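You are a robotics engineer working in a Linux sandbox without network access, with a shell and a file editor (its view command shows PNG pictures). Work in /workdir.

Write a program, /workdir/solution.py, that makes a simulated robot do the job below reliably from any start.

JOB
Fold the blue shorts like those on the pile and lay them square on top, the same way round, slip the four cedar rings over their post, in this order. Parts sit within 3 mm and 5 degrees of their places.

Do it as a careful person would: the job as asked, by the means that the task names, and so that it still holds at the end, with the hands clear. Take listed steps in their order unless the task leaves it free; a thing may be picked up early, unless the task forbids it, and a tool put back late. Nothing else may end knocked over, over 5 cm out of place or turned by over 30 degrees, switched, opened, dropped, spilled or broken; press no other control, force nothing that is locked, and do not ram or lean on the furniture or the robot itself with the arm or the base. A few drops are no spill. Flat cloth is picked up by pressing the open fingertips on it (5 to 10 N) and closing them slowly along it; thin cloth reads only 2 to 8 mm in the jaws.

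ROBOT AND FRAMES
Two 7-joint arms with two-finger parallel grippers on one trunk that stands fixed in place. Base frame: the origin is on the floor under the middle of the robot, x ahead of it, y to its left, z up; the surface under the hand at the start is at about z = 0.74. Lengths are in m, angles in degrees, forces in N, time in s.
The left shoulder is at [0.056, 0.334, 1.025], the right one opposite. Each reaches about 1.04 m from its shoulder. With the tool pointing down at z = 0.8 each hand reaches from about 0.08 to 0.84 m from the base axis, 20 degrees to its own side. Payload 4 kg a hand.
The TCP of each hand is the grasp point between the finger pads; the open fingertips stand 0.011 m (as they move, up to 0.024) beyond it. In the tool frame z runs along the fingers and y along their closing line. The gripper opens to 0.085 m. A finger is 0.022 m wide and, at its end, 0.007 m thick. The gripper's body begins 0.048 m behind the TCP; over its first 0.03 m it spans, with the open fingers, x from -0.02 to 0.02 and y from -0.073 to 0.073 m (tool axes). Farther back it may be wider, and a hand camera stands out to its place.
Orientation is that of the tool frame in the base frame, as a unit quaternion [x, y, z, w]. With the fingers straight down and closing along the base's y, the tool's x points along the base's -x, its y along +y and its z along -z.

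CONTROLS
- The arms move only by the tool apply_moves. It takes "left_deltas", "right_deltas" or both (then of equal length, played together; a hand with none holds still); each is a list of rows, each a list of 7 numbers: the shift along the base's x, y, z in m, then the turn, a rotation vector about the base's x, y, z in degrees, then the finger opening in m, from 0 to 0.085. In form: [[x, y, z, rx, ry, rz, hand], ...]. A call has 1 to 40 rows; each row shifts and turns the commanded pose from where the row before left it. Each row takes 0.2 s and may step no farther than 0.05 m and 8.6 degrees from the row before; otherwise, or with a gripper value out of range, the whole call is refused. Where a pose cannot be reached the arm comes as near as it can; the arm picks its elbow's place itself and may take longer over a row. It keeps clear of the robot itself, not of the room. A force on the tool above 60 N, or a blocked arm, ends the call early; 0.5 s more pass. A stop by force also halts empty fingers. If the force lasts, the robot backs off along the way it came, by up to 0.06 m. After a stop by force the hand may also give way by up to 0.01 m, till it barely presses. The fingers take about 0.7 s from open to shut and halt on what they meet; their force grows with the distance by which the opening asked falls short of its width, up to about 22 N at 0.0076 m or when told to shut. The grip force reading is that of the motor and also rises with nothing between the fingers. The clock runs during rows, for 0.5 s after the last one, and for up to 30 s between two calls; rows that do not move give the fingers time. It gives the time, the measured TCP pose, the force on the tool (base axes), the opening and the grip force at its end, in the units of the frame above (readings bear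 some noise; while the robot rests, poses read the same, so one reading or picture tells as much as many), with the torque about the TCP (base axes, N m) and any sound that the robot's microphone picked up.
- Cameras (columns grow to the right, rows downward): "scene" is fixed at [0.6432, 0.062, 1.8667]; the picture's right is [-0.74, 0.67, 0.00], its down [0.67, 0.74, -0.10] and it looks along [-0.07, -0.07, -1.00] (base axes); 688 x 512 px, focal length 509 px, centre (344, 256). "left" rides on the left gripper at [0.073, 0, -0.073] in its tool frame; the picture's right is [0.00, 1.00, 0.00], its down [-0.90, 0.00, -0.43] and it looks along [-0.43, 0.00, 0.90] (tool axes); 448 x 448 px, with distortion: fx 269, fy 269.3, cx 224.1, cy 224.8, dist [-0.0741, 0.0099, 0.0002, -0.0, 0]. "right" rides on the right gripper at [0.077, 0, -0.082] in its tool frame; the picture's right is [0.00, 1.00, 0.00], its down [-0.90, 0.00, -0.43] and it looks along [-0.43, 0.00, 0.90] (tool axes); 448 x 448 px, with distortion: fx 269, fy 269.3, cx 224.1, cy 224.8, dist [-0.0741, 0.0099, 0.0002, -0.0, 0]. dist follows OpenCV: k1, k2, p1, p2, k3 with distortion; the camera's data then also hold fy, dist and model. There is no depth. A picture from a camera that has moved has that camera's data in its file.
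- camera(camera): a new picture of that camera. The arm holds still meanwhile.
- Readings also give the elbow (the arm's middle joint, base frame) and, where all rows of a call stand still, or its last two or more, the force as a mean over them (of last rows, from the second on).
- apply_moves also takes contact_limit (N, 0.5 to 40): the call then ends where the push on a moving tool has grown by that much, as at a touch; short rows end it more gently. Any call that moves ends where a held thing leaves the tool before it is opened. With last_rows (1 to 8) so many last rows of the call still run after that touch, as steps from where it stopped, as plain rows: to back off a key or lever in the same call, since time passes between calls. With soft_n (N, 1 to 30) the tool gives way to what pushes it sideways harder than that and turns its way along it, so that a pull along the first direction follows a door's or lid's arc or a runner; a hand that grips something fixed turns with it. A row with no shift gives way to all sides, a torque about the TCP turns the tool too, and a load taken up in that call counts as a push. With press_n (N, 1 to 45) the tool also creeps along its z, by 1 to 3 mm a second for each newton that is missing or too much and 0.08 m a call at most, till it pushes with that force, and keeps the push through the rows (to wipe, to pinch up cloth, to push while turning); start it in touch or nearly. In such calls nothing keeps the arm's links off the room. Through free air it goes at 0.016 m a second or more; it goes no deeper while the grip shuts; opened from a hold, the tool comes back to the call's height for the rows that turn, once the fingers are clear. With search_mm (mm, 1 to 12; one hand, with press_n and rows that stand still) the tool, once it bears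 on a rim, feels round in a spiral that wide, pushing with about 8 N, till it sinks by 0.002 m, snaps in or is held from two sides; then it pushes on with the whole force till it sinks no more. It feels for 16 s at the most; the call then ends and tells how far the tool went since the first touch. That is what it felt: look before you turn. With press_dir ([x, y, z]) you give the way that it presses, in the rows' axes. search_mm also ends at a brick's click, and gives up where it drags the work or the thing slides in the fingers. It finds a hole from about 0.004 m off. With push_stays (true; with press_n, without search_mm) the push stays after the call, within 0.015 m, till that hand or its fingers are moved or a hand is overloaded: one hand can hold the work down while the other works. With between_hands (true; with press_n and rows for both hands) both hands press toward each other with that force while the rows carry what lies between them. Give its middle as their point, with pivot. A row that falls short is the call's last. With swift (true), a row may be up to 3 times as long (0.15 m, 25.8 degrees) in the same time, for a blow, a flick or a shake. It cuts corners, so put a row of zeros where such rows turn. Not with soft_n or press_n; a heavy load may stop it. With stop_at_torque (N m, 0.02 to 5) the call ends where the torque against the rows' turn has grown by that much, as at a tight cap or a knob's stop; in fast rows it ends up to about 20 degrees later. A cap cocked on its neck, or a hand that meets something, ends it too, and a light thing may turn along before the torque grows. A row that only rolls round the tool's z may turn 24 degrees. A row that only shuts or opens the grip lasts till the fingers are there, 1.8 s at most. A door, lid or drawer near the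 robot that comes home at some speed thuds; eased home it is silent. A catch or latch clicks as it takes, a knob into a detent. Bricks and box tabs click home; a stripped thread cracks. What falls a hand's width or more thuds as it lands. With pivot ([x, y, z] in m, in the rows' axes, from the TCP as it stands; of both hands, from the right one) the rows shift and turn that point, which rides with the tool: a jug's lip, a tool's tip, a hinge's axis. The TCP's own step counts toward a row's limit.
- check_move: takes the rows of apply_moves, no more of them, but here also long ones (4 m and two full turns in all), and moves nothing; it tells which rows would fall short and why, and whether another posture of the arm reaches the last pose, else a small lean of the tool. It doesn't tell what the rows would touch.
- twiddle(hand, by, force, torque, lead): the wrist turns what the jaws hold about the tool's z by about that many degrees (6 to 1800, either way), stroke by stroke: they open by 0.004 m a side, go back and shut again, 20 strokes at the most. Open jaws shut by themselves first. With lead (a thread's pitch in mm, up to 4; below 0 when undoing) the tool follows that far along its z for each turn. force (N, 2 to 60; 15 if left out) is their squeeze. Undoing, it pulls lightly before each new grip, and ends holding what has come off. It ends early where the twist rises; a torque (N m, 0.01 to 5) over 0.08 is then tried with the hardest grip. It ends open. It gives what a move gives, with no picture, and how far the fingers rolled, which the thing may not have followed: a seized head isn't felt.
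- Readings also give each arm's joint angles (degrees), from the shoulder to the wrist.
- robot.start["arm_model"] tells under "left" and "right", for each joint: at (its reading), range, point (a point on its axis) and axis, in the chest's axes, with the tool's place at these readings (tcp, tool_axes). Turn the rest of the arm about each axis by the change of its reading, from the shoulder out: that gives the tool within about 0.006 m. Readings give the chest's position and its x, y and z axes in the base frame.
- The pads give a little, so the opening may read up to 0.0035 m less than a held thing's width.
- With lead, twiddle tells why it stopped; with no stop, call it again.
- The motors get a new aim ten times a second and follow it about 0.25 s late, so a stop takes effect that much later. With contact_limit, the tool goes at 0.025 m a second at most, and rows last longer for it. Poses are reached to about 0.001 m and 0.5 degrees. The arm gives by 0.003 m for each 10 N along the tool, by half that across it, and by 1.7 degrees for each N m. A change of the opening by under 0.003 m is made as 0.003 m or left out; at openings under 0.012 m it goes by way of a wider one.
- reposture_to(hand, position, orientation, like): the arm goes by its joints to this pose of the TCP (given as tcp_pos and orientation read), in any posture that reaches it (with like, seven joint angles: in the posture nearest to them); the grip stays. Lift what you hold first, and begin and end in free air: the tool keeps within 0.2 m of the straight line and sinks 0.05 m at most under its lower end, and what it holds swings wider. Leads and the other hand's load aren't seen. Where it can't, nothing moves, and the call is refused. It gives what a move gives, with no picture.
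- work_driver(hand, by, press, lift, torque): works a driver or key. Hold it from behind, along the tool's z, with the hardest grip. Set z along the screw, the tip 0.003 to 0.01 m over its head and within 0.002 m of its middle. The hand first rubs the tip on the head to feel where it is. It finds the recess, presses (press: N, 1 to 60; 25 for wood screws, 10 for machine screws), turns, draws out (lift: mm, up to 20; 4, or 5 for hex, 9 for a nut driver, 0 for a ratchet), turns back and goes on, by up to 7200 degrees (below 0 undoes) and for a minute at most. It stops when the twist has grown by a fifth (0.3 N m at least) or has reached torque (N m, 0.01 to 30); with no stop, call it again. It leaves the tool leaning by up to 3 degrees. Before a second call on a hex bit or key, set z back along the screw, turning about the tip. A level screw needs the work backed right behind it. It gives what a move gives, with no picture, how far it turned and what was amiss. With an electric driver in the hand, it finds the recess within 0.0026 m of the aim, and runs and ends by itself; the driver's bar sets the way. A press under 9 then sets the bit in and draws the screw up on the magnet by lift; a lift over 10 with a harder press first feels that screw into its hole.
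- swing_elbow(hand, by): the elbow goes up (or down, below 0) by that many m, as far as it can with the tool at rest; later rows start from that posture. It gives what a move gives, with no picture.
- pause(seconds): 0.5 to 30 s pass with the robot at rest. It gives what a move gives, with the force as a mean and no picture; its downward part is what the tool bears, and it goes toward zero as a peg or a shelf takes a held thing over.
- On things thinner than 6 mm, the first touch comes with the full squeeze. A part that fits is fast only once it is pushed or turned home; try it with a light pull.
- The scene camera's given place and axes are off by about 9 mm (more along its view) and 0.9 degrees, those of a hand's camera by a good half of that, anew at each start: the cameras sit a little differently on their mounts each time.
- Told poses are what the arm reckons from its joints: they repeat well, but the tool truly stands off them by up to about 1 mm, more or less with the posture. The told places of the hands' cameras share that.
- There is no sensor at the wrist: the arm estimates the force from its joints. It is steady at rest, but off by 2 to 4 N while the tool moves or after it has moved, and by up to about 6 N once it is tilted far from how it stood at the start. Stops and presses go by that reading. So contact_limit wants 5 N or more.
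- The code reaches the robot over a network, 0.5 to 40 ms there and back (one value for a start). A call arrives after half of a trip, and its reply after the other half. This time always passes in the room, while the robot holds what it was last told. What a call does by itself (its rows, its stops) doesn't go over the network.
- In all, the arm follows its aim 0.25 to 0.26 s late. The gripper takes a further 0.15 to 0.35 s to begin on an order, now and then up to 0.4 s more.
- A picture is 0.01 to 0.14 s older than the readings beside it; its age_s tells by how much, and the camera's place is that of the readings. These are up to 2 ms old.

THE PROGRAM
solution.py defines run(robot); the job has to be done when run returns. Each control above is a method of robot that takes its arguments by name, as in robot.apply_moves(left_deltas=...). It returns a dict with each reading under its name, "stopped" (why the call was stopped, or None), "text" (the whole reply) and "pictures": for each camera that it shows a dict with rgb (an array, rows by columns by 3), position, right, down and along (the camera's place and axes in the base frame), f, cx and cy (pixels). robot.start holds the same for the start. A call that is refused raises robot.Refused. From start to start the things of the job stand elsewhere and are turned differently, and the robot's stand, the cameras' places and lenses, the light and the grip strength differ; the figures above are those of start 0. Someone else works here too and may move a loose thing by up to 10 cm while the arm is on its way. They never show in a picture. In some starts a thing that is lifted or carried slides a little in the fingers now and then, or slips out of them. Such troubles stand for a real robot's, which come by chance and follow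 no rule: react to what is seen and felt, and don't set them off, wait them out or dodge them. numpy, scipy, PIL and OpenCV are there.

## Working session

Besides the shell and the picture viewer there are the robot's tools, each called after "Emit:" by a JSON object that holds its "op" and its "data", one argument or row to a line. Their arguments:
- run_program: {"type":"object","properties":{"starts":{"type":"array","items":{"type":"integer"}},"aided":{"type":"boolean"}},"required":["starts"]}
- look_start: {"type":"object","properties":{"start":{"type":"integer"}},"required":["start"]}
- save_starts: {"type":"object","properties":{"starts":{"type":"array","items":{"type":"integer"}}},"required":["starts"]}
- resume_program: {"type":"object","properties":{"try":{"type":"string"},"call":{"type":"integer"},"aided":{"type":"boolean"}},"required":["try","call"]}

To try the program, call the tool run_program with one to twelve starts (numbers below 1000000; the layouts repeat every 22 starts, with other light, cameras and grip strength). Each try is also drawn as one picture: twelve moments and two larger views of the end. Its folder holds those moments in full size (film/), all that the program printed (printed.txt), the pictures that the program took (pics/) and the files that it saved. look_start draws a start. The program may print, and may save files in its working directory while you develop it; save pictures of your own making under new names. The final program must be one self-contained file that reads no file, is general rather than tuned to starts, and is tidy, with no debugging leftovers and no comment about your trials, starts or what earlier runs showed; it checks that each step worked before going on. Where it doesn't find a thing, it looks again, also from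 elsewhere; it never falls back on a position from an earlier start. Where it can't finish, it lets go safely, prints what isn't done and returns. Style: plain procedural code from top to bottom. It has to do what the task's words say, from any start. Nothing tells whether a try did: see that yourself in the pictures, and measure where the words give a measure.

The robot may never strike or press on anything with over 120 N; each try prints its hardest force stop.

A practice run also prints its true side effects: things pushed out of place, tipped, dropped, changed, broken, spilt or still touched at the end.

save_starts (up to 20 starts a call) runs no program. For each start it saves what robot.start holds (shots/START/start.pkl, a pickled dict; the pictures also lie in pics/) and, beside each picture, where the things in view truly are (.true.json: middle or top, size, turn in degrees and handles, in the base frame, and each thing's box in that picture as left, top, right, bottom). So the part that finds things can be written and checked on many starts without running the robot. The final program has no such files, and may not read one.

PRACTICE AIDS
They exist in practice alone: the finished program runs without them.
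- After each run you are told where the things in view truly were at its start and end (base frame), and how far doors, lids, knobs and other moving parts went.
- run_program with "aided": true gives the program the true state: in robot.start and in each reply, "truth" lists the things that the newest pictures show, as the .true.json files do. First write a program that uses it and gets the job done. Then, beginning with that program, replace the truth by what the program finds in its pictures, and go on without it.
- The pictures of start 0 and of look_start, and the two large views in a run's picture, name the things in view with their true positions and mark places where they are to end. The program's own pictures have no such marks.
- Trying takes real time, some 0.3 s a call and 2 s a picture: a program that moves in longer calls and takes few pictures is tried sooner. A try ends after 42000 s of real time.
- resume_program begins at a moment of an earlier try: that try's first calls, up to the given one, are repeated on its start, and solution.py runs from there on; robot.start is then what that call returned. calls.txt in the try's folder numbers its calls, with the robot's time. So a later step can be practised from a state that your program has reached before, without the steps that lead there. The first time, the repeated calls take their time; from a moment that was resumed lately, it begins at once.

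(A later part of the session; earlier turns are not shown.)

```bash
cd /workdir; cat src/r.py; grep -l Traceback runs/027*/log.txt
```

```text
# ---------------------------------------------------------------- moving rings and post

def stretch(hand, a, b):
    """How hard it is for a hand to carry a thing between two places without tipping it; over 0.1 it may not manage."""
    a, b = span(a, shoulder(hand)), span(b, shoulder(hand))
    far = np.maximum(a, b)
    return 0.2 * over(far, 0.6) + 3 * (over(far, 0.92) + over(abs(a - b), 0.27) + over(0.35, np.minimum(a, b)))


def free_spot(thing, unwanted):
    """The hand and the spot that suit best for putting a thing aside; unwanted prices the spots."""
    spots = on_table(np.arange(0.07, 0.56, 0.02)[:, None], np.arange(-0.72, 0.73, 0.02)).reshape(-1, 3)
    free = on_pile(spots, 0.07) == 0
    for neighbour in now["things"]:
        if neighbour is not thing:
            free &= span(spots, neighbour["place"]) > (0.085 if neighbour["kind"] == thing["kind"] else 0.12)
    cost = 10 * ~free + unwanted(spots) + 0.1 * span(spots, thing["place"]) + off_table(spots, 0.12)
    cost += 0.7 * np.minimum(*(stretch(hand, spots, now["home"]) for hand in HANDS))
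    costs = np.array([cost + stretch(hand, spots, thing["place"]) + 5 * (span(spots, shoulder(hand)) > 0.92) for hand in HANDS])
    hand, k = np.unravel_index(costs.argmin(), costs.shape)
    return HANDS[hand], at(spots[k], thing["place"][2])


def leaning_out(hand, p, lean):
    return turn(way(outward(hand, p) - 90), lean) * upright(outward(hand, p))


def peek(place, rotation):
    """Where the tool, so turned, shows its camera a place just beyond the fingers."""
    sight, camera = rotation.apply([[-0.1, 0, 1], [0.075, 0, -0.078]])
    return place - camera + sight * (TABLE + HOVER + camera[2] - place[2]) / sight[2]


def spot(picture, thing):
    """Where a picture shows a thing now, or None."""
    others = [t["place"] for t in every(thing["kind"]) if t is not thing]
    found = [p for p in wooden_things(picture, thing["place"], 0.25)[thing["kind"]] if all(span(p, o) > 0.025 for o in others)]
    return min(found, key=lambda p: span(p, thing["place"]), default=None)


def pick_up(hand, thing, goal):
    """Grip a ring or the post's pin, leaning enough to reach the goal as well."""
    ring = thing["kind"] == "ring"
    rest(other(hand))
    for twist in (0, 0, 0, 45, -45, 80):
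        place = thing["place"]
        lean = max(lean_of(level(hand, at(p, TABLE + z), way(outward(hand, p) + 90))) for p in (place, goal) for z in (0.02, 0.12))
        rotation = level(hand, at(place, TABLE + 0.02), way(outward(hand, place) + 90 + ring * twist), lean)
        looking = reaching(hand, peek(place, rotation), rotation)
        travel(hand, peek(place, looking), looking)
        found = spot(photo(hand), thing)
        close = found is not None and span(found, place) < 0.025
        found = spot(glance(hand, place, 0.45), thing) if found is None else found
        if found is None:
            return False
        thing["place"] = found
        if not close:
            continue
        width = 2 * RING_RADIUS if ring else 0.011
        grip = found - rotation.apply(UP) * (tip_length(width) - 0.010)
        grip[2] = TABLE + (0.002 if ring else 0.052) - tip_offset(rotation, width)[2]
        go(hand, at(grip, grip[2] + 0.07), rotation, 0.065)
        if (not ring or go(hand, grip + 0.02 * UP)) and go(hand, grip, contact_limit=10):
            go(hand, opening=max(width - 0.012, 0))
            if abs(gap(hand) - width) < 0.006:
                return True
            go(hand, opening=0.065)
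        rise(hand)
    return False


def swing_to(hand, goal, rotation, height):
    """Carry a thing round the shoulder at a height of the TCP, turning only about the vertical."""
    start, first = position(hand), orientation(hand)
    swing = wrap(outward(hand, goal) - outward(hand, start))
    roll = wrap(yaw_of(rotation) - yaw_of(first))
    points = []
    for part in np.linspace(0, 1, 2 + int(abs(swing) / 15)):
        radius = (1 - part) * span(start, shoulder(hand)) + part * span(goal, shoulder(hand))
        p = at(shoulder(hand) + radius * way(outward(hand, start) + part * swing), height)
        points.append((p, turn(UP, part * roll) * first))
    return move({hand: points + [(goal, rotation)]}) and gap(hand) > now["opening"][hand] + 0.005


def put_down(hand, thing, hold, goal):
    """Set a thing on the table; hold leads from the thing to the TCP. It is carried low unless something tall lies on the way."""
    roll = turn(UP, wrap(outward(hand, goal) - yaw_of(orientation(hand))))
    end = goal + roll.apply(hold)
    line = np.linspace(position(hand), end, 30)
    clear = 0.11 if thing["kind"] == "ring" else 0.055
    tall = np.vstack([now["shorts"], placed(evenly(PILE, 0.02), *now["pile"])] + [t["place"] for t in every("post") if t is not thing])
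    lift = 0.11 if span(line[:, None], tall).min() < clear else 0.03
    done = swing_to(hand, end + 0.012 * UP, roll * orientation(hand), max(end[2] + lift, position(hand)[2]))
    if done:
        go(hand, end - 0.001 * UP, contact_limit=7)
        thing["place"] = goal
    go(hand, opening=0.065)
    rise(hand)
    return done


def shift(hand, thing, goal):
    """Move a thing across the table. If it is missed or lost, find everything again."""
    if pick_up(hand, thing, goal):
        if thing["kind"] == "post" and not now["parked"]:
            now.update(home=thing["place"], parked=True)
        if put_down(hand, thing, position(hand) - thing["place"], goal):
            return True
    find_things([])
    return False


def in_the_way(points):
    """How much points lie where the pile will be moved along, or the shorts will be opened, spread, folded and carried."""
    deep = 20 * sum(on_pile(points, 0.09, part_way(now["pile"], now["berth"], part)) for part in (0, 0.5, 1))
    deep += 10 * over(0.3, span(points, now["shorts"].mean(0)))
    for plans, length, breadth, weight in (("spreading", 0.56, 0.38, 10), ("halving", 0.37, 0.33, 10), ("openings", 0.52, 0.36, 1.5)):
        for cost, place, forward in now[plans].values():
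            if cost < min(plan[0] for plan in now[plans].values()) + 0.6:
                deep += weight * depth_in(points, place, forward, (-length, 0.14), (-breadth, breadth))
    return deep


def make_room():
    """Plan the work as if the table were clear, and put the post and the rings out of its way."""
    things = now["things"]
    now.update(home=every("post")[0]["place"], parked=False, things=[])
    now["berth"] = choose_berth()
    plan_unfolding()
    now["things"] = things
    for attempt in range(10):
        for thing in now["things"]:
            hand, goal = free_spot(thing, in_the_way)
            if in_the_way(thing["place"]) > in_the_way(goal) + 0.04:
                shift(hand, thing, goal)
                break


def covered(place):
    """Whether the shorts were left on the table, on or right beside a place."""
    rim = now["shorts"][:, :2].astype(np.float32)
    return len(rim) > 0 and cv2.pointPolygonTest(rim, tuple(float(v) for v in place[:2]), True) > -POST_RADIUS


def return_post():
    """Put the post back where it stood."""
    for attempt in range(5):
        if not every("post"):
            return False
        post = every("post")[0]
        hand = min(HANDS, key=lambda hand: stretch(hand, post["place"], now["home"]))
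        if not now["parked"] or span(post["place"], now["home"]) < 0.015:
            return True
        if covered(now["home"]):
            return False
        if shift(hand, post, now["home"]):
            found = spot(glance(hand, now["home"], 0.3), post)
            if found is None:
                find_things([])
            else:
                post["place"] = found
    return False


def thread(hand, ring, post):
    """Slip one ring over the post."""
    if not pick_up(hand, ring, post["place"]):
        return False
    hold = position(hand) - ring["place"]
    for nudge in 0.002 * np.array([0, 1, 1, 1, 1])[:, None] * way(outward(hand, post["place"]) + np.array([0, 180, 0, 90, 270])):
        roll = turn(UP, wrap(outward(hand, post["place"]) - yaw_of(orientation(hand))))
        rotation, hold = roll * orientation(hand), roll.apply(hold)
        if not swing_to(hand, peek(post["place"], rotation), rotation, TABLE + HOVER):
            rise(hand)
            return False
        picture = photo(hand)
        found, expected = spot(picture, post), post["place"]
        if found is None:
            break
        post["place"] = found
        if span(found, expected) > 0.02:
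            continue
        centre = round_edge(picture, position(hand) - hold, RING_RADIUS, fingers=False)
        hold = hold if centre is None else position(hand) - centre
        seat = TABLE + max((now["threaded"] + 1.7) * RING_THICKNESS, 0.04)
        if go(hand, at(found, TABLE + POST_HEIGHT + 0.016) + hold + nudge, rotation):
            go(hand, at(found, seat) + hold + nudge, contact_limit=7)
        if gap(hand) < 0.035:
            rise(hand)
            return False
        if (position(hand) - hold)[2] < TABLE + POST_HEIGHT - 0.006:
            go(hand, opening=0.065)
            rise(hand)
            now["things"] = [thing for thing in now["things"] if thing is not ring]
            travel(hand, peek(found, rotation), rotation)
            picture = photo(hand)
            after = spot(picture, post)
            done = after is not None and span(after, found) < 0.015 and spot(picture, {"kind": "ring", "place": found}) is None
            now["threaded"] += done
            return done
    put_down(hand, ring, hold, ring["place"])
    return False


def thread_rings():
    """Slip all rings over the post; one that no hand can take there directly is first brought nearer."""
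    for attempt in range(16):
        if not every("ring"):
            now["things"] = list_things(scan())
            now["threaded"] = min(now["threaded"], 4 - len(every("ring")))
        if not every("ring") or not every("post"):
            break
        post = every("post")[0]
        now["home"] = post["place"]
        ring = min(every("ring"), key=lambda ring: span(ring["place"], post["place"]))
        hand = min(HANDS, key=lambda hand: stretch(hand, ring["place"], post["place"]))
        if stretch(hand, ring["place"], post["place"]) > 0.1:
            hand, goal = free_spot(ring, lambda spots: 10 * (np.minimum(*(stretch(h, spots, post["place"]) for h in HANDS)) > 0.07))
            shift(hand, ring, goal)
        elif not thread(hand, ring, post):
            now["threaded"] = 4 - len(every("ring")) if find_things([]) else now["threaded"]
    return now["threaded"] == 4
```

```bash
cd /workdir; for s in 5016 5017 5019 5020; do echo == $s; tail -1 runs/027_start$s/log.txt | cut -c1-80; done; for s in 5016 5017; do echo == $s; grep -n -E "^(>|<) (shift|thread|return_post|thread_rings|list_things|make_room|fold_shorts|move_pile)|TIME|MOVE!|TRAVEL!" runs/027_start$s/log.txt | grep -v MOVE! | cut -c1-330; done
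```

```text
== 5016
< thread_rings False
== 5017
< thread_rings False
== 5019
< thread_rings False
== 5020
< thread_rings False
== 5016
3:< list_things [{'kind': 'post', 'place': [0.66, 0.261, 0.747]}, {'kind': 'ring', 'place': [0.58, -0.147, 0.748]}, {'kind': 'ring', 'place': [0.525, -0.427, 0.748]}, {'kind': 'ring', 'place': [0.465, 0.266, 0.748]}, {'kind': 'ring', 'place': [0.786, 0.36, 0.748]}]
8:   TRAVEL! t=72.1 real=244 l:[0.313, 0.292, 0.938] lean22 F[1.9, 0.3, 1.0] g0.085 ['left hand out of reach, approached as far as the arm can: row 4 (row 4: joint 4 at its end (1 is at the shoulder); short by 0.014 m and 5.0 degrees)']
12:< list_things [{'kind': 'post', 'place': [0.662, 0.256, 0.747]}, {'kind': 'ring', 'place': [0.577, -0.148, 0.748]}, {'kind': 'ring', 'place': [0.521, -0.426, 0.748]}, {'kind': 'ring', 'place': [0.787, 0.353, 0.748]}, {'kind': 'ring', 'place': [0.47, 0.263, 0.748]}]
18:> make_room real=320
26:> shift real=481 left {'kind': 'post', 'place': [0.662, 0.256, 0.747]} [0.565, 0.64, 0.747]
42:< shift True
43:> shift real=661 right {'kind': 'ring', 'place': [0.577, -0.148, 0.748]} [0.563, -0.66, 0.748]
53:< shift True
54:> shift real=726 right {'kind': 'ring', 'place': [0.521, -0.426, 0.748]} [0.662, -0.682, 0.748]
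64:< shift True
65:> shift real=782 left {'kind': 'ring', 'place': [0.787, 0.353, 0.748]} [0.686, 0.658, 0.748]
75:< shift True
76:> shift real=840 right {'kind': 'ring', 'place': [0.47, 0.263, 0.748]} [0.762, -0.683, 0.748]
86:< shift True
87:< make_room None
94:> move_pile real=924 [[0.467, -0.264, 0.74], [0.997, -0.082, -0.0]] 0.025 True
104:< move_pile True
316:TIME
317:> move_pile real=7271 [[0.688, -0.254, 0.74], [0.977, -0.211, 0.0]] 0.007 False
338:< move_pile True
339:> return_post real=7339
340:< return_post False
341:> thread_rings real=7339
342:> thread real=7339 left {'kind': 'ring', 'place': [0.686, 0.658, 0.748]} {'kind': 'post', 'place': [0.565, 0.64, 0.747]}
356:< thread True
357:> shift real=7414 right {'kind': 'ring', 'place': [0.563, -0.66, 0.748]} [0.551, -0.18, 0.748]
367:< shift True
368:> thread real=7460 left {'kind': 'ring', 'place': [0.551, -0.18, 0.748]} {'kind': 'post', 'place': [0.565, 0.641, 0.747]}
382:< thread True
383:> shift real=7543 right {'kind': 'ring', 'place': [0.662, -0.682, 0.748]} [0.551, -0.16, 0.748]
393:< shift True
394:> thread real=7615 left {'kind': 'ring', 'place': [0.551, -0.16, 0.748]} {'kind': 'post', 'place': [0.565, 0.641, 0.747]}
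408:< thread True
409:> shift real=7710 right {'kind': 'ring', 'place': [0.762, -0.683, 0.748]} [0.552, -0.12, 0.748]
419:< shift True
420:> thread real=7792 left {'kind': 'ring', 'place': [0.552, -0.12, 0.748]} {'kind': 'post', 'place': [0.565, 0.641, 0.747]}
434:< thread False
435:< list_things []
436:< list_things [{'kind': 'post', 'place': [0.562, 0.641, 0.747]}]
437:< list_things [{'kind': 'post', 'place': [0.562, 0.641, 0.747]}]
438:< list_things [{'kind': 'post', 'place': [0.563, 0.639, 0.747]}]
439:< list_things [{'kind': 'post', 'place': [0.562, 0.641, 0.747]}]
440:< thread_rings False
== 5017
3:< list_things [{'kind': 'post', 'place': [0.555, 0.248, 0.747]}, {'kind': 'ring', 'place': [0.653, 0.214, 0.748]}, {'kind': 'ring', 'place': [0.648, 0.1, 0.748]}, {'kind': 'ring', 'place': [0.587, -0.312, 0.748]}, {'kind': 'ring', 'place': [0.535, -0.666, 0.748]}]
9:< list_things [{'kind': 'post', 'place': [0.564, 0.245, 0.747]}, {'kind': 'ring', 'place': [0.663, 0.212, 0.748]}, {'kind': 'ring', 'place': [0.658, 0.095, 0.748]}, {'kind': 'ring', 'place': [0.582, -0.314, 0.748]}, {'kind': 'ring', 'place': [0.531, -0.668, 0.748]}]
15:> make_room real=327
23:> shift real=454 right {'kind': 'post', 'place': [0.564, 0.245, 0.747]} [0.695, -0.762, 0.747]
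32:< shift True
33:> shift real=601 right {'kind': 'ring', 'place': [0.663, 0.212, 0.748]} [0.816, -0.78, 0.748]
43:< shift True
44:> shift real=681 right {'kind': 'ring', 'place': [0.658, 0.095, 0.748]} [0.576, -0.784, 0.748]
54:< shift True
55:> shift real=762 left {'kind': 'ring', 'place': [0.582, -0.314, 0.748]} [0.691, 0.618, 0.748]
65:< shift True
66:< make_room None
73:> move_pile real=854 [[0.497, -0.426, 0.74], [0.862, 0.507, 0.0]] 0.025 True
102:< move_pile True
195:< fold_shorts True
196:> move_pile real=4103 [[0.798, -0.341, 0.74], [0.927, -0.375, 0.0]] 0.007 False
224:< move_pile True
225:> return_post real=4297
226:> shift real=4297 right {'kind': 'post', 'place': [0.695, -0.762, 0.747]} [0.565, 0.247, 0.747]
234:< list_things []
235:< list_things [{'kind': 'post', 'place': [0.791, -0.137, 0.747]}, {'kind': 'ring', 'place': [0.531, -0.667, 0.748]}, {'kind': 'ring', 'place': [0.689, 0.617, 0.748]}, {'kind': 'ring', 'place': [0.576, -0.785, 0.748]}, {'kind': 'ring', 'place': [0.816, -0.779, 0.748]}]
236:< shift False
237:> shift real=4386 right {'kind': 'post', 'place': [0.791, -0.137, 0.747]} [0.565, 0.247, 0.747]
246:< shift True
248:< return_post True
249:> thread_rings real=4443
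250:> thread real=4443 left {'kind': 'ring', 'place': [0.689, 0.617, 0.748]} {'kind': 'post', 'place': [0.564, 0.246, 0.747]}
264:< thread True
265:> thread real=4521 right {'kind': 'ring', 'place': [0.531, -0.667, 0.748]} {'kind': 'post', 'place': [0.563, 0.245, 0.747]}
279:< thread True
280:> thread real=4602 right {'kind': 'ring', 'place': [0.576, -0.785, 0.748]} {'kind': 'post', 'place': [0.565, 0.247, 0.747]}
288:< thread False
289:< list_things []
290:< list_things [{'kind': 'post', 'place': [0.566, 0.246, 0.747]}, {'kind': 'ring', 'place': [0.815, -0.778, 0.748]}]
291:< list_things [{'kind': 'post', 'place': [0.566, 0.246, 0.747]}, {'kind': 'ring', 'place': [0.815, -0.778, 0.748]}]
292:< list_things [{'kind': 'post', 'place': [0.566, 0.247, 0.747]}, {'kind': 'ring', 'place': [0.815, -0.778, 0.748]}]
293:> thread real=4817 right {'kind': 'ring', 'place': [0.815, -0.778, 0.748]} {'kind': 'post', 'place': [0.566, 0.247, 0.747]}
315:< thread True
316:< list_things [{'kind': 'post', 'place': [0.569, 0.247, 0.747]}]
317:< thread_rings False
```

```bash
cd /workdir; sed -n 420,434p runs/027_start5016/log.txt | cut -c1-260; echo; sed -n '226,236p;280,289p;293,316p' runs/027_start5017/log.txt | cut -c1-300; for s in 5019 5020; do echo == $s; grep -n -E "^(>|<) (shift|thread|return_post|thread_rings|list_things|make_room|fold_shorts|move_pile)|TIME" runs/027_start$s/log.txt | sed "s/'kind': //g; s/'place': //g" | cut -c1-200 | head -60; done
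```

```text
> thread real=7792 left {'kind': 'ring', 'place': [0.552, -0.12, 0.748]} {'kind': 'post', 'place': [0.565, 0.641, 0.747]}
< spot [0.551, -0.119, 0.748]
   move t=975.7 real=7810 l:[0.551, -0.119, 0.834] lean0 F[-1.1, 0.8, -0.9] g0.0651 
   move t=976.6 real=7811 l:[0.55, -0.12, 0.784] lean0 F[1.5, 0.1, -0.7] g0.0651 
   move t=977.9 real=7822 l:[0.551, -0.119, 0.765] lean0 F[-0.8, 0.9, -0.8] g0.0651 
   move t=979.2 real=7851 l:[0.553, -0.119, 0.766] lean0 F[0.3, 1.2, 1.6] g0.0429 
   move t=984.5 real=7880 l:[0.518, 0.612, 0.898] lean0 F[2.7, -1.0, -0.9] g0.0429 
< spot [0.565, 0.642, 0.747]
   move t=985.6 real=7884 l:[0.575, 0.646, 0.859] lean0 F[1.4, 0.2, -2.3] g0.0429 
   MOVE! t=987.5 real=7889 l:[0.575, 0.646, 0.837] lean0 F[1.5, -0.2, -1.1] g0.0417 ["stopped in row 1 (left hand): the force on the tool changed by as much as was asked; the commanded pose now lies on the row's line, as far along as the tool got"]
   move t=988.8 real=7893 l:[0.575, 0.646, 0.838] lean0 F[1.3, 0.3, -1.7] g0.0651 
   move t=990.5 real=7896 l:[0.575, 0.646, 0.899] lean0 F[0.6, -0.2, 0.1] g0.085 
< spot [0.562, 0.64, 0.747]
< spot [0.622, 0.668, 0.748]
< thread False

> shift real=4297 right {'kind': 'post', 'place': [0.695, -0.762, 0.747]} [0.565, 0.247, 0.747]
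< spot [0.695, -0.762, 0.747]
   move t=506.0 real=4306 r:[0.693, -0.76, 0.886] lean12 F[-1.5, 0.4, 0.6] g0.0657 
   move t=510.1 real=4313 r:[0.693, -0.763, 0.818] lean12 F[0.2, -0.2, -0.6] g0.0657 
   move t=512.0 real=4317 r:[0.693, -0.763, 0.818] lean12 F[0.6, -0.4, -0.9] g0.0141 
   MOVE! t=516.5 real=4328 r:[0.772, -0.055, 0.927] lean12 F[1.1, 0.2, -0.7] g0.0 ['heard: thud', 'stopped in row 20 (right hand): the held thing left the tool; the commanded pose is now the measured one']
   move t=518.0 real=4331 r:[0.772, -0.055, 0.927] lean12 F[0.8, 0.3, -0.8] g0.0654 
   move t=519.2 real=4333 r:[0.772, -0.055, 0.927] lean14 F[-0.7, 1.8, -1.1] g0.0851 
< list_things []
< list_things [{'kind': 'post', 'place': [0.791, -0.137, 0.747]}, {'kind': 'ring', 'place': [0.531, -0.667, 0.748]}, {'kind': 'ring', 'place': [0.689, 0.617, 0.748]}, {'kind': 'ring', 'place': [0.576, -0.785, 0.748]}, {'kind': 'ring', 'place': [0.816, -0.779, 0.748]}]
< shift False
> thread real=4602 right {'kind': 'ring', 'place': [0.576, -0.785, 0.748]} {'kind': 'post', 'place': [0.565, 0.247, 0.747]}
< spot [0.577, -0.784, 0.748]
   move t=614.2 real=4617 r:[0.576, -0.782, 0.835] lean12 F[-0.9, -0.3, -1.0] g0.0654 
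   move t=615.1 real=4619 r:[0.574, -0.782, 0.784] lean12 F[-0.3, 0.7, 0.0] g0.0654 
   move t=616.4 real=4622 r:[0.574, -0.782, 0.765] lean12 F[-0.1, -0.3, 0.6] g0.0654 
   move t=617.8 real=4626 r:[0.574, -0.782, 0.765] lean12 F[0.0, -0.3, 1.0] g0.0403 
   MOVE! t=623.9 real=4648 r:[0.509, 0.184, 0.9] lean12 F[0.4, 0.8, -1.9] g0.0304 ['heard: thud', 'stopped in row 28 (right hand): the held thing left the tool; the commanded pose is now the measured one']
   move t=625.6 real=4652 r:[0.509, 0.184, 0.9] lean12 F[0.1, 0.2, -1.5] g0.0847 ['heard: thud, thud']
< thread False
< list_things []
> thread real=4817 right {'kind': 'ring', 'place': [0.815, -0.778, 0.748]} {'kind': 'post', 'place': [0.566, 0.247, 0.747]}
< spot [0.815, -0.779, 0.748]
   move t=694.4 real=4835 r:[0.81, -0.775, 0.835] lean32 F[0.0, 0.5, -0.8] g0.065 
   move t=695.7 real=4839 r:[0.809, -0.775, 0.786] lean32 F[1.0, -1.1, -1.6] g0.065 
   move t=697.0 real=4842 r:[0.81, -0.776, 0.766] lean32 F[-0.5, 0.2, -1.5] g0.065 
   move t=698.3 real=4845 r:[0.81, -0.775, 0.767] lean32 F[-0.8, 0.1, -2.5] g0.0296 
   move t=699.5 real=4848 r:[0.81, -0.775, 0.767] lean32 F[-0.8, 0.0, -2.5] g0.065 
   move t=700.7 real=4852 r:[0.809, -0.776, 0.899] lean32 F[0.6, -0.2, -1.7] g0.0851 
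< spot [0.784, -0.854, 0.748]
< spot [0.784, -0.855, 0.748]
   move t=707.5 real=4872 r:[0.778, -0.85, 0.835] lean36 F[1.0, -1.0, -1.9] g0.0657 
   move t=709.2 real=4876 r:[0.778, -0.852, 0.787] lean36 F[-0.8, 0.9, -1.0] g0.0657 
   move t=710.6 real=4880 r:[0.778, -0.85, 0.766] lean36 F[-0.2, -0.5, -0.9] g0.0657 
   move t=711.9 real=4885 r:[0.778, -0.85, 0.766] lean36 F[0.1, -0.1, -1.1] g0.0414 
   move t=718.8 real=4916 r:[0.457, 0.121, 0.9] lean36 F[0.8, 0.7, -2.8] g0.0403 
< spot [0.567, 0.248, 0.747]
   move t=720.2 real=4923 r:[0.568, 0.248, 0.859] lean36 F[-1.8, 1.4, -1.9] g0.0403 
   move t=722.5 real=4934 r:[0.567, 0.248, 0.813] lean36 F[0.3, 1.5, -0.8] g0.0403 
   move t=723.6 real=4938 r:[0.568, 0.248, 0.814] lean36 F[0.4, 1.6, -0.6] g0.0657 
   move t=725.0 real=4942 r:[0.567, 0.248, 0.899] lean36 F[-0.5, 2.3, -1.1] g0.0851 
< spot [0.569, 0.249, 0.747]
< spot None
< thread True
< list_things [{'kind': 'post', 'place': [0.569, 0.247, 0.747]}]
== 5019
3:< list_things [{'post', [0.862, -0.115, 0.747]}, {'ring', [0.735, -0.104, 0.748]}, {'ring', [0.734, -0.227, 0.748]}, {'ring', [0.448, -0.579, 0.748]}, {'ring', [0.18, -0.706, 0.748]}]
9:< list_things [{'post', [0.861, -0.115, 0.747]}, {'ring', [0.73, -0.104, 0.748]}, {'ring', [0.729, -0.23, 0.748]}, {'ring', [0.451, -0.578, 0.748]}, {'ring', [0.174, -0.708, 0.748]}]
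15:> make_room real=310
23:> shift real=374 right {'post', [0.861, -0.115, 0.747]} [0.665, -0.781, 0.747]
32:< shift True
33:> shift real=527 left {'ring', [0.73, -0.104, 0.748]} [0.948, 0.096, 0.748]
43:< shift True
44:> shift real=591 right {'ring', [0.729, -0.23, 0.748]} [0.424, -1.078, 0.748]
53:< list_things []
54:< list_things [{'ring', [0.74, -0.333, 0.748]}, {'ring', [0.451, -0.578, 0.748]}, {'ring', [0.176, -0.706, 0.748]}, {'ring', [0.947, 0.098, 0.748]}]
55:< list_things [{'post', [0.665, -0.781, 0.747]}, {'ring', [0.74, -0.333, 0.748]}, {'ring', [0.451, -0.578, 0.748]}, {'ring', [0.176, -0.706, 0.748]}, {'ring', [0.947, 0.098, 0.748]}]
56:< shift False
57:> shift real=746 right {'ring', [0.74, -0.333, 0.748]} [0.424, -1.078, 0.748]
67:< shift True
68:> shift real=822 right {'ring', [0.451, -0.578, 0.748]} [0.042, -0.922, 0.748]
78:< shift True
79:> shift real=883 right {'ring', [0.176, -0.706, 0.748]} [0.113, -0.993, 0.748]
89:< shift True
90:< make_room None
111:> move_pile real=1796 [[0.274, -0.474, 0.74], [0.995, 0.101, 0.0]] 0.025 True
158:< move_pile True
363:TIME
364:> move_pile real=7599 [[0.348, -0.668, 0.74], [0.685, -0.728, 0.0]] 0.007 False
401:< move_pile True
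402:> return_post real=7722
403:< return_post False
404:> thread_rings real=7722
405:> thread real=7722 right {'ring', [0.424, -1.078, 0.748]} {'post', [0.665, -0.781, 0.747]}
419:< thread True
420:> thread real=7773 right {'ring', [0.113, -0.993, 0.748]} {'post', [0.665, -0.783, 0.747]}
434:< thread True
435:> thread real=7834 right {'ring', [0.042, -0.922, 0.748]} {'post', [0.666, -0.784, 0.747]}
443:< thread False
444:< list_things []
445:< list_things [{'ring', [0.314, -0.916, 0.748]}, {'ring', [0.947, 0.099, 0.748]}]
446:< list_things [{'post', [0.667, -0.785, 0.747]}, {'ring', [0.31, -0.907, 0.748]}, {'ring', [0.947, 0.099, 0.748]}]
447:> thread real=7937 right {'ring', [0.31, -0.907, 0.748]} {'post', [0.667, -0.785, 0.747]}
478:< thread False
479:< list_things []
480:< list_things [{'ring', [0.314, -0.917, 0.748]}, {'ring', [0.947, 0.098, 0.748]}]
481:< list_things [{'post', [0.668, -0.786, 0.747]}, {'ring', [0.31, -0.907, 0.748]}, {'ring', [0.947, 0.098, 0.748]}]
482:> thread real=8163 right {'ring', [0.31, -0.907, 0.748]} {'post', [0.668, -0.786, 0.747]}
513:< thread False
514:< list_things []
515:< list_things [{'ring', [0.314, -0.917, 0.748]}, {'ring', [0.947, 0.098, 0.748]}]
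516:< list_things [{'post', [0.669, -0.786, 0.747]}, {'ring', [0.31, -0.906, 0.748]}, {'ring', [0.947, 0.098, 0.748]}]
517:> thread real=8437 right {'ring', [0.31, -0.906, 0.748]} {'post', [0.669, -0.786, 0.747]}
548:< thread False
549:< list_things []
550:< list_things [{'ring', [0.314, -0.917, 0.748]}, {'ring', [0.946, 0.102, 0.748]}]
551:< list_things [{'post', [0.667, -0.785, 0.747]}, {'ring', [0.31, -0.907, 0.748]}, {'ring', [0.946, 0.102, 0.748]}]
552:> thread real=8718 right {'ring', [0.31, -0.907, 0.748]} {'post', [0.667, -0.785, 0.747]}
583:< thread False
584:< list_things []
585:< list_things [{'ring', [0.314, -0.917, 0.748]}, {'ring', [0.948, 0.098, 0.748]}]
586:< list_things [{'post', [0.668, -0.786, 0.747]}, {'ring', [0.31, -0.907, 0.748]}, {'ring', [0.948, 0.098, 0.748]}]
587:> thread real=9006 right {'ring', [0.31, -0.907, 0.748]} {'post', [0.668, -0.786, 0.747]}
618:< thread False
619:< list_things []
621:< list_things [{'ring', [0.313, -0.917, 0.748]}, {'ring', [0.947, 0.101, 0.748]}]
== 5020
3:< list_things [{'post', [0.535, 0.721, 0.747]}, {'ring', [0.574, 0.612, 0.748]}, {'ring', [0.516, -0.199, 0.748]}, {'ring', [0.556, 0.823, 0.748]}]
4:< list_things [{'post', [0.535, 0.721, 0.747]}, {'ring', [0.574, 0.612, 0.748]}, {'ring', [0.516, -0.199, 0.748]}, {'ring', [0.558, 0.824, 0.748]}]
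5:< list_things [{'post', [0.535, 0.721, 0.747]}, {'ring', [0.558, 0.824, 0.748]}, {'ring', [0.574, 0.612, 0.748]}, {'ring', [0.516, -0.199, 0.748]}, {'ring', [0.465, -0.063, 0.748]}]
11:< list_things [{'post', [0.539, 0.728, 0.747]}, {'ring', [0.579, 0.619, 0.748]}, {'ring', [0.513, -0.199, 0.748]}, {'ring', [0.562, 0.831, 0.748]}, {'ring', [0.463, -0.061, 0.748]}]
17:> make_room real=542
25:> shift real=583 left {'post', [0.539, 0.728, 0.747]} [0.696, 0.818, 0.747]
34:< shift True
35:> shift real=718 left {'ring', [0.579, 0.619, 0.748]} [0.535, 0.741, 0.748]
45:< shift True
46:> shift real=773 right {'ring', [0.513, -0.199, 0.748]} [0.499, -0.159, 0.748]
56:< shift True
57:> shift real=833 right {'ring', [0.463, -0.061, 0.748]} [0.517, -0.299, 0.748]
67:< shift True
68:< make_room None
75:> move_pile real=892 [[0.581, -0.068, 0.74], [0.993, 0.118, 0.0]] 0.025 True
87:< move_pile True
181:< fold_shorts True
182:> move_pile real=3947 [[0.583, 0.052, 0.74], [0.993, 0.118, 0.0]] 0.007 False
201:< move_pile True
202:> return_post real=4042
203:> shift real=4042 left {'post', [0.696, 0.818, 0.747]} [0.541, 0.729, 0.747]
212:< shift True
214:< return_post True
215:> thread_rings real=4091
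216:> thread real=4091 left {'ring', [0.535, 0.741, 0.748]} {'post', [0.539, 0.729, 0.747]}
219:< thread False
220:< list_things []
221:< list_things [{'post', [0.537, 0.727, 0.747]}, {'ring', [0.562, 0.831, 0.748]}, {'ring', [0.515, -0.298, 0.748]}, {'ring', [0.498, -0.157, 0.748]}]
222:< list_things [{'post', [0.537, 0.727, 0.747]}, {'ring', [0.562, 0.831, 0.748]}, {'ring', [0.515, -0.298, 0.748]}, {'ring', [0.498, -0.157, 0.748]}]
223:< list_things [{'post', [0.537, 0.727, 0.747]}, {'ring', [0.562, 0.831, 0.748]}, {'ring', [0.499, -0.159, 0.748]}, {'ring', [0.515, -0.298, 0.748]}]
224:> thread real=4232 left {'ring', [0.562, 0.831, 0.748]} {'post', [0.537, 0.727, 0.747]}
254:< thread False
255:< list_things []
256:< list_things [{'post', [0.546, 0.737, 0.747]}, {'ring', [0.564, 0.835, 0.748]}, {'ring', [0.515, -0.298, 0.748]}, {'ring', [0.498, -0.157, 0.748]}]
257:< list_things [{'post', [0.546, 0.737, 0.747]}, {'ring', [0.564, 0.835, 0.748]}, {'ring', [0.515, -0.298, 0.748]}, {'ring', [0.498, -0.157, 0.748]}]
258:< list_things [{'post', [0.546, 0.737, 0.747]}, {'ring', [0.564, 0.835, 0.748]}, {'ring', [0.515, -0.298, 0.748]}, {'ring', [0.499, -0.159, 0.748]}]
259:> thread real=4514 left {'ring', [0.564, 0.835, 0.748]} {'post', [0.546, 0.737, 0.747]}
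289:< thread False
290:< list_things []
291:< list_things [{'post', [0.545, 0.738, 0.747]}, {'ring', [0.564, 0.835, 0.748]}, {'ring', [0.498, -0.157, 0.748]}, {'ring', [0.515, -0.298, 0.748]}]
292:< list_things [{'post', [0.545, 0.738, 0.747]}, {'ring', [0.564, 0.835, 0.748]}, {'ring', [0.515, -0.298, 0.748]}, {'ring', [0.498, -0.157, 0.748]}]
293:< list_things [{'post', [0.545, 0.738, 0.747]}, {'ring', [0.564, 0.835, 0.748]}, {'ring', [0.499, -0.158, 0.748]}, {'ring', [0.515, -0.298, 0.748]}]
294:> thread real=4825 left {'ring', [0.564, 0.835, 0.748]} {'post', [0.545, 0.738, 0.747]}
308:< thread True
309:> thread real=4916 left {'ring', [0.499, -0.158, 0.748]} {'post', [0.545, 0.74, 0.747]}
339:< thread False
340:< list_things []
341:< list_things [{'post', [0.543, 0.739, 0.747]}, {'ring', [0.515, -0.298, 0.748]}, {'ring', [0.507, -0.176, 0.748]}]
342:< list_things [{'post', [0.543, 0.739, 0.747]}, {'ring', [0.515, -0.298, 0.748]}, {'ring', [0.507, -0.176, 0.748]}]
343:< list_things [{'post', [0.543, 0.739, 0.747]}, {'ring', [0.515, -0.298, 0.748]}, {'ring', [0.508, -0.178, 0.748]}]
344:> thread real=5298 left {'ring', [0.508, -0.178, 0.748]} {'post', [0.543, 0.739, 0.747]}
366:< thread False
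367:< list_things []
368:< list_things [{'post', [0.546, 0.74, 0.747]}, {'ring', [0.514, -0.298, 0.748]}, {'ring', [0.506, 0.679, 0.748]}]
369:< list_things [{'post', [0.546, 0.74, 0.747]}, {'ring', [0.514, -0.298, 0.748]}, {'ring', [0.506, 0.679, 0.748]}]
370:< list_things [{'post', [0.546, 0.74, 0.747]}, {'ring', [0.507, 0.68, 0.748]}, {'ring', [0.514, -0.298, 0.748]}]
371:> thread real=5601 left {'ring', [0.507, 0.68, 0.748]} {'post', [0.546, 0.74, 0.747]}
389:< thread False
390:< list_things []
391:< list_things [{'post', [0.549, 0.743, 0.747]}, {'ring', [0.515, -0.298, 0.748]}]
```

```bash
cd /workdir; cat src/p.py
```

```text
# ---------------------------------------------------------------- pictures

def photo(hand):
    now["looked"] = hand
    return dict(now["robot"].camera(camera=hand)["pictures"][hand], camera=hand, gap=gap(hand))


def glance(hand, target, height, roll=0, above=15):
    """A picture of a point from as nearly overhead as the arm can, with the point so far above the picture's middle."""
    toward = way(outward(hand, target))
    for slant in np.radians(np.arange(0, 66, 3)):
        eye = target + height * (UP - np.tan(slant) * toward)
        rotation = turn(target - eye, -roll) * frame(target - eye, toward) * turn([0, 1, 0], 25.6 - above)
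        p = eye - rotation.apply([0.075, 0, -0.078])
        if slack(hand, p, rotation) > 0.005:
            break
    rise(hand)
    rest(other(hand))
    travel(hand, p, rotation)
    rest(other(hand))
    return photo(hand)


def mounted(picture, mount=None):
    """The camera's true place and axes (rows: right, down, along), given its mounting error."""
    mount = now["mount"][picture["camera"]] if mount is None else mount
    axes = np.array([picture["right"], picture["down"], picture["along"]])
    return picture["position"] + mount[:3] @ axes, Rotation.from_rotvec(mount[3:]).as_matrix() @ axes


def colours(picture, points, fingers=True):
    """The picture's colours at a grid of points in the room, and where it shows them."""
    eye, axes = mounted(picture)
    ray = (points - eye) @ axes.T
    seen = ray[..., 2] > 0.55 * np.linalg.norm(ray, axis=-1)
    x, y = (np.where(seen, ray[..., k] / np.maximum(ray[..., 2], 1e-6), 0) for k in (0, 1))
    k1, k2, p1, p2, k3 = picture.get("dist", np.zeros(5))
    r = x * x + y * y
    gain = 1 + k1 * r + k2 * r ** 2 + k3 * r ** 3
    column = picture["cx"] + picture["f"] * (x * gain + 2 * p1 * x * y + p2 * (r + 2 * x * x))
    row = picture["cy"] + picture.get("fy", picture["f"]) * (y * gain + p1 * (r + 2 * y * y) + 2 * p2 * x * y)
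    height, width = picture["rgb"].shape[:2]
    seen &= (column > 2) & (column < width - 2) & (row > 2) & (row < height - 2)
    if fingers and picture["camera"] in HANDS:
        between = abs(column - picture["cx"]) < 52
        seen &= row < (np.where(between, 355, 245) if picture["gap"] > 0.08 else 215)
    rgb = cv2.remap(np.asarray(picture["rgb"], np.float32), (column - 0.5).astype(np.float32),
                    (row - 0.5).astype(np.float32), cv2.INTER_CUBIC)
    return np.maximum(rgb, 0), seen


def grid(centre, half, cell):
    """A level square of points; rows run along x and columns along y."""
    steps = np.arange(-half, half, cell)
    return centre + np.stack(np.broadcast_arrays(steps[:, None], steps[None, :], 0.0), -1)


def tint(rgb, weights):
    return rgb @ np.float32(weights) / (rgb.sum(-1) + 20)


def blue(rgb):
    return tint(cv2.GaussianBlur(rgb, (0, 0), 0.7), [-1, 0, 1]) > 0.075


def disk(radius, cell):
    size = 2 * int(round(radius / cell)) + 1
    return cv2.getStructuringElement(cv2.MORPH_ELLIPSE, (size, size))


def opened(mask, radius, cell):
    return cv2.morphologyEx(mask.astype(np.uint8), cv2.MORPH_OPEN, disk(radius, cell)) > 0


def closed(mask, radius, cell):
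    return cv2.morphologyEx(mask.astype(np.uint8), cv2.MORPH_CLOSE, disk(radius, cell)) > 0


def blobs(mask, least):
    """The connected parts of a mask with at least so many cells, the largest first."""
    count, labels, stats, _ = cv2.connectedComponentsWithStats(mask.astype(np.uint8))
    return [labels == k for k in sorted(range(1, count), key=lambda k: -stats[k, 4]) if stats[k, 4] >= least]


# ---------------------------------------------------------------- seeing rings and post

def round_edge(picture, rough, radius, fingers=True):
    """Fit the outline of a level wooden disk, as thick as a ring, near a rough centre. None if it does not fit.

    Seen at a slant, the post's foot shows a plain edge only at its sides.
    """
    eye, _ = mounted(picture)
    rays = way(np.arange(0, 360, 4))
    centre, grown = np.array(rough, float), 0.0
    for width in (0.009, 0.004):
        slant = at(centre - eye) / (eye[2] - centre[2]) * RING_THICKNESS / 2
        offsets = np.linspace(-width, width, 41)
        reach = radius + grown + abs(rays @ slant)
        rgb, seen = colours(picture, centre + (reach[:, None] + offsets)[..., None] * rays[:, None], fingers)
        warm = cv2.GaussianBlur(rgb @ np.float32([2, -1, -1]), (9, 1), 0)
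        drop = warm[:, :-4] - warm[:, 4:]
        plain = (abs(rays @ unit(slant) - 0.3) < 0.55) | (radius == RING_RADIUS or span(slant, 0) < 0.002)
        good = plain & seen.all(1) & (drop.max(1) > 0.3 * np.median(drop.max(1)))
        if good.sum() < 0.6 * plain.sum():
            return None
        found, design = offsets[2:-2][drop.argmax(1)][good], np.c_[rays[good, :2], np.ones(good.sum())]
        fit = least_squares(lambda v: design @ v - found, np.zeros(3), loss="cauchy", f_scale=0.0005)
        centre += at(fit.x)
        grown += fit.x[2]
    return centre if np.median(abs(fit.fun)) < 0.0012 and abs(grown) < 0.2 * radius else None


def wooden_things(picture, centre, half):
    """The loose rings and the posts that a picture shows on the table around a point."""
    points = grid(at(centre, TABLE + RING_THICKNESS / 2), half, CELL)
    rgb, seen = colours(picture, points)
    seen &= off_table(points, -0.01) == 0
    if not seen.any():
        return {"ring": [], "post": []}
    rgb = cv2.GaussianBlur(rgb, (0, 0), 1)
    warm, red = tint(rgb, [1, 0, -1]), tint(rgb, [1, -2, 1])
    wood = seen & (warm > np.percentile(warm[seen], 70) + 0.07) & (warm > 0.08)
    posts = [round_edge(picture, points[blob].mean(0), POST_RADIUS)
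             for blob in blobs(opened(closed(wood, 0.006, CELL), 0.03, CELL), 1)]
    rings = [round_edge(picture, points[blob].mean(0), RING_RADIUS)
             for blob in blobs(opened(closed(wood & (red > 0.08), 0.012, CELL), 0.012, CELL), 1)]
    posts = [p for p in posts if p is not None]
    return {"ring": [r for r in rings if r is not None and all(span(r, p) > 0.058 for p in posts)], "post": posts}


def groups(points, within):
    """Indices of the points that lie together, the largest group first."""
    found = []
    for k, p in enumerate(points):
        near = [g for g in found if span(p, np.mean([points[j] for j in g], 0)) < within]
        near[0].append(k) if near else found.append([k])
    return sorted(found, key=len, reverse=True)


def calibrate(hand, target):
    """Look at a ring in several ways, and find the mounting error with which all sightings fall on one spot."""
    sightings = []
    for height, roll, above in ((0.42, -40, -10), (0.26, -75, 10), (0.26, 0, 30), (0.26, 0, -12), (0.26, 75, 10), (0.42, 40, 25)):
        picture = glance(hand, target, height, roll, above)
        eye, axes = mounted(picture)
        for found in wooden_things(picture, target, 0.3).values():
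            sightings += [(picture, axes @ (p - eye)) for p in found]

    def spots(mount):
        rays = [(eye, ray @ axes) for picture, ray in sightings for eye, axes in [mounted(picture, mount)]]
        return np.array([eye + ray * (TABLE + RING_THICKNESS / 2 - eye[2]) / ray[2] for eye, ray in rays])

    def misses(mount):
        points = spots(mount)[:, :2]
        apart = [(points[g] - np.average(points[g], 0, weights[g] ** 2)) * weights[g, None] for g in same]
        return np.concatenate([np.concatenate(apart).ravel(), mount / [0.005, 0.005, 0.015, 0.008, 0.008, 0.008]])

    weights = np.array([1 / (0.0002 + 0.002 * ray @ ray) for _, ray in sightings])
    same = [g for g in groups(spots(now["mount"][hand]), 0.035) if len(g) > 1]
    if not same or len(same[0]) < 4:
        return False
    rough = least_squares(misses, np.zeros(6), loss="soft_l1", x_scale=0.005).x
    now["mount"][hand] = least_squares(misses, rough, loss="cauchy", f_scale=2, x_scale=0.005).x
    return True
```

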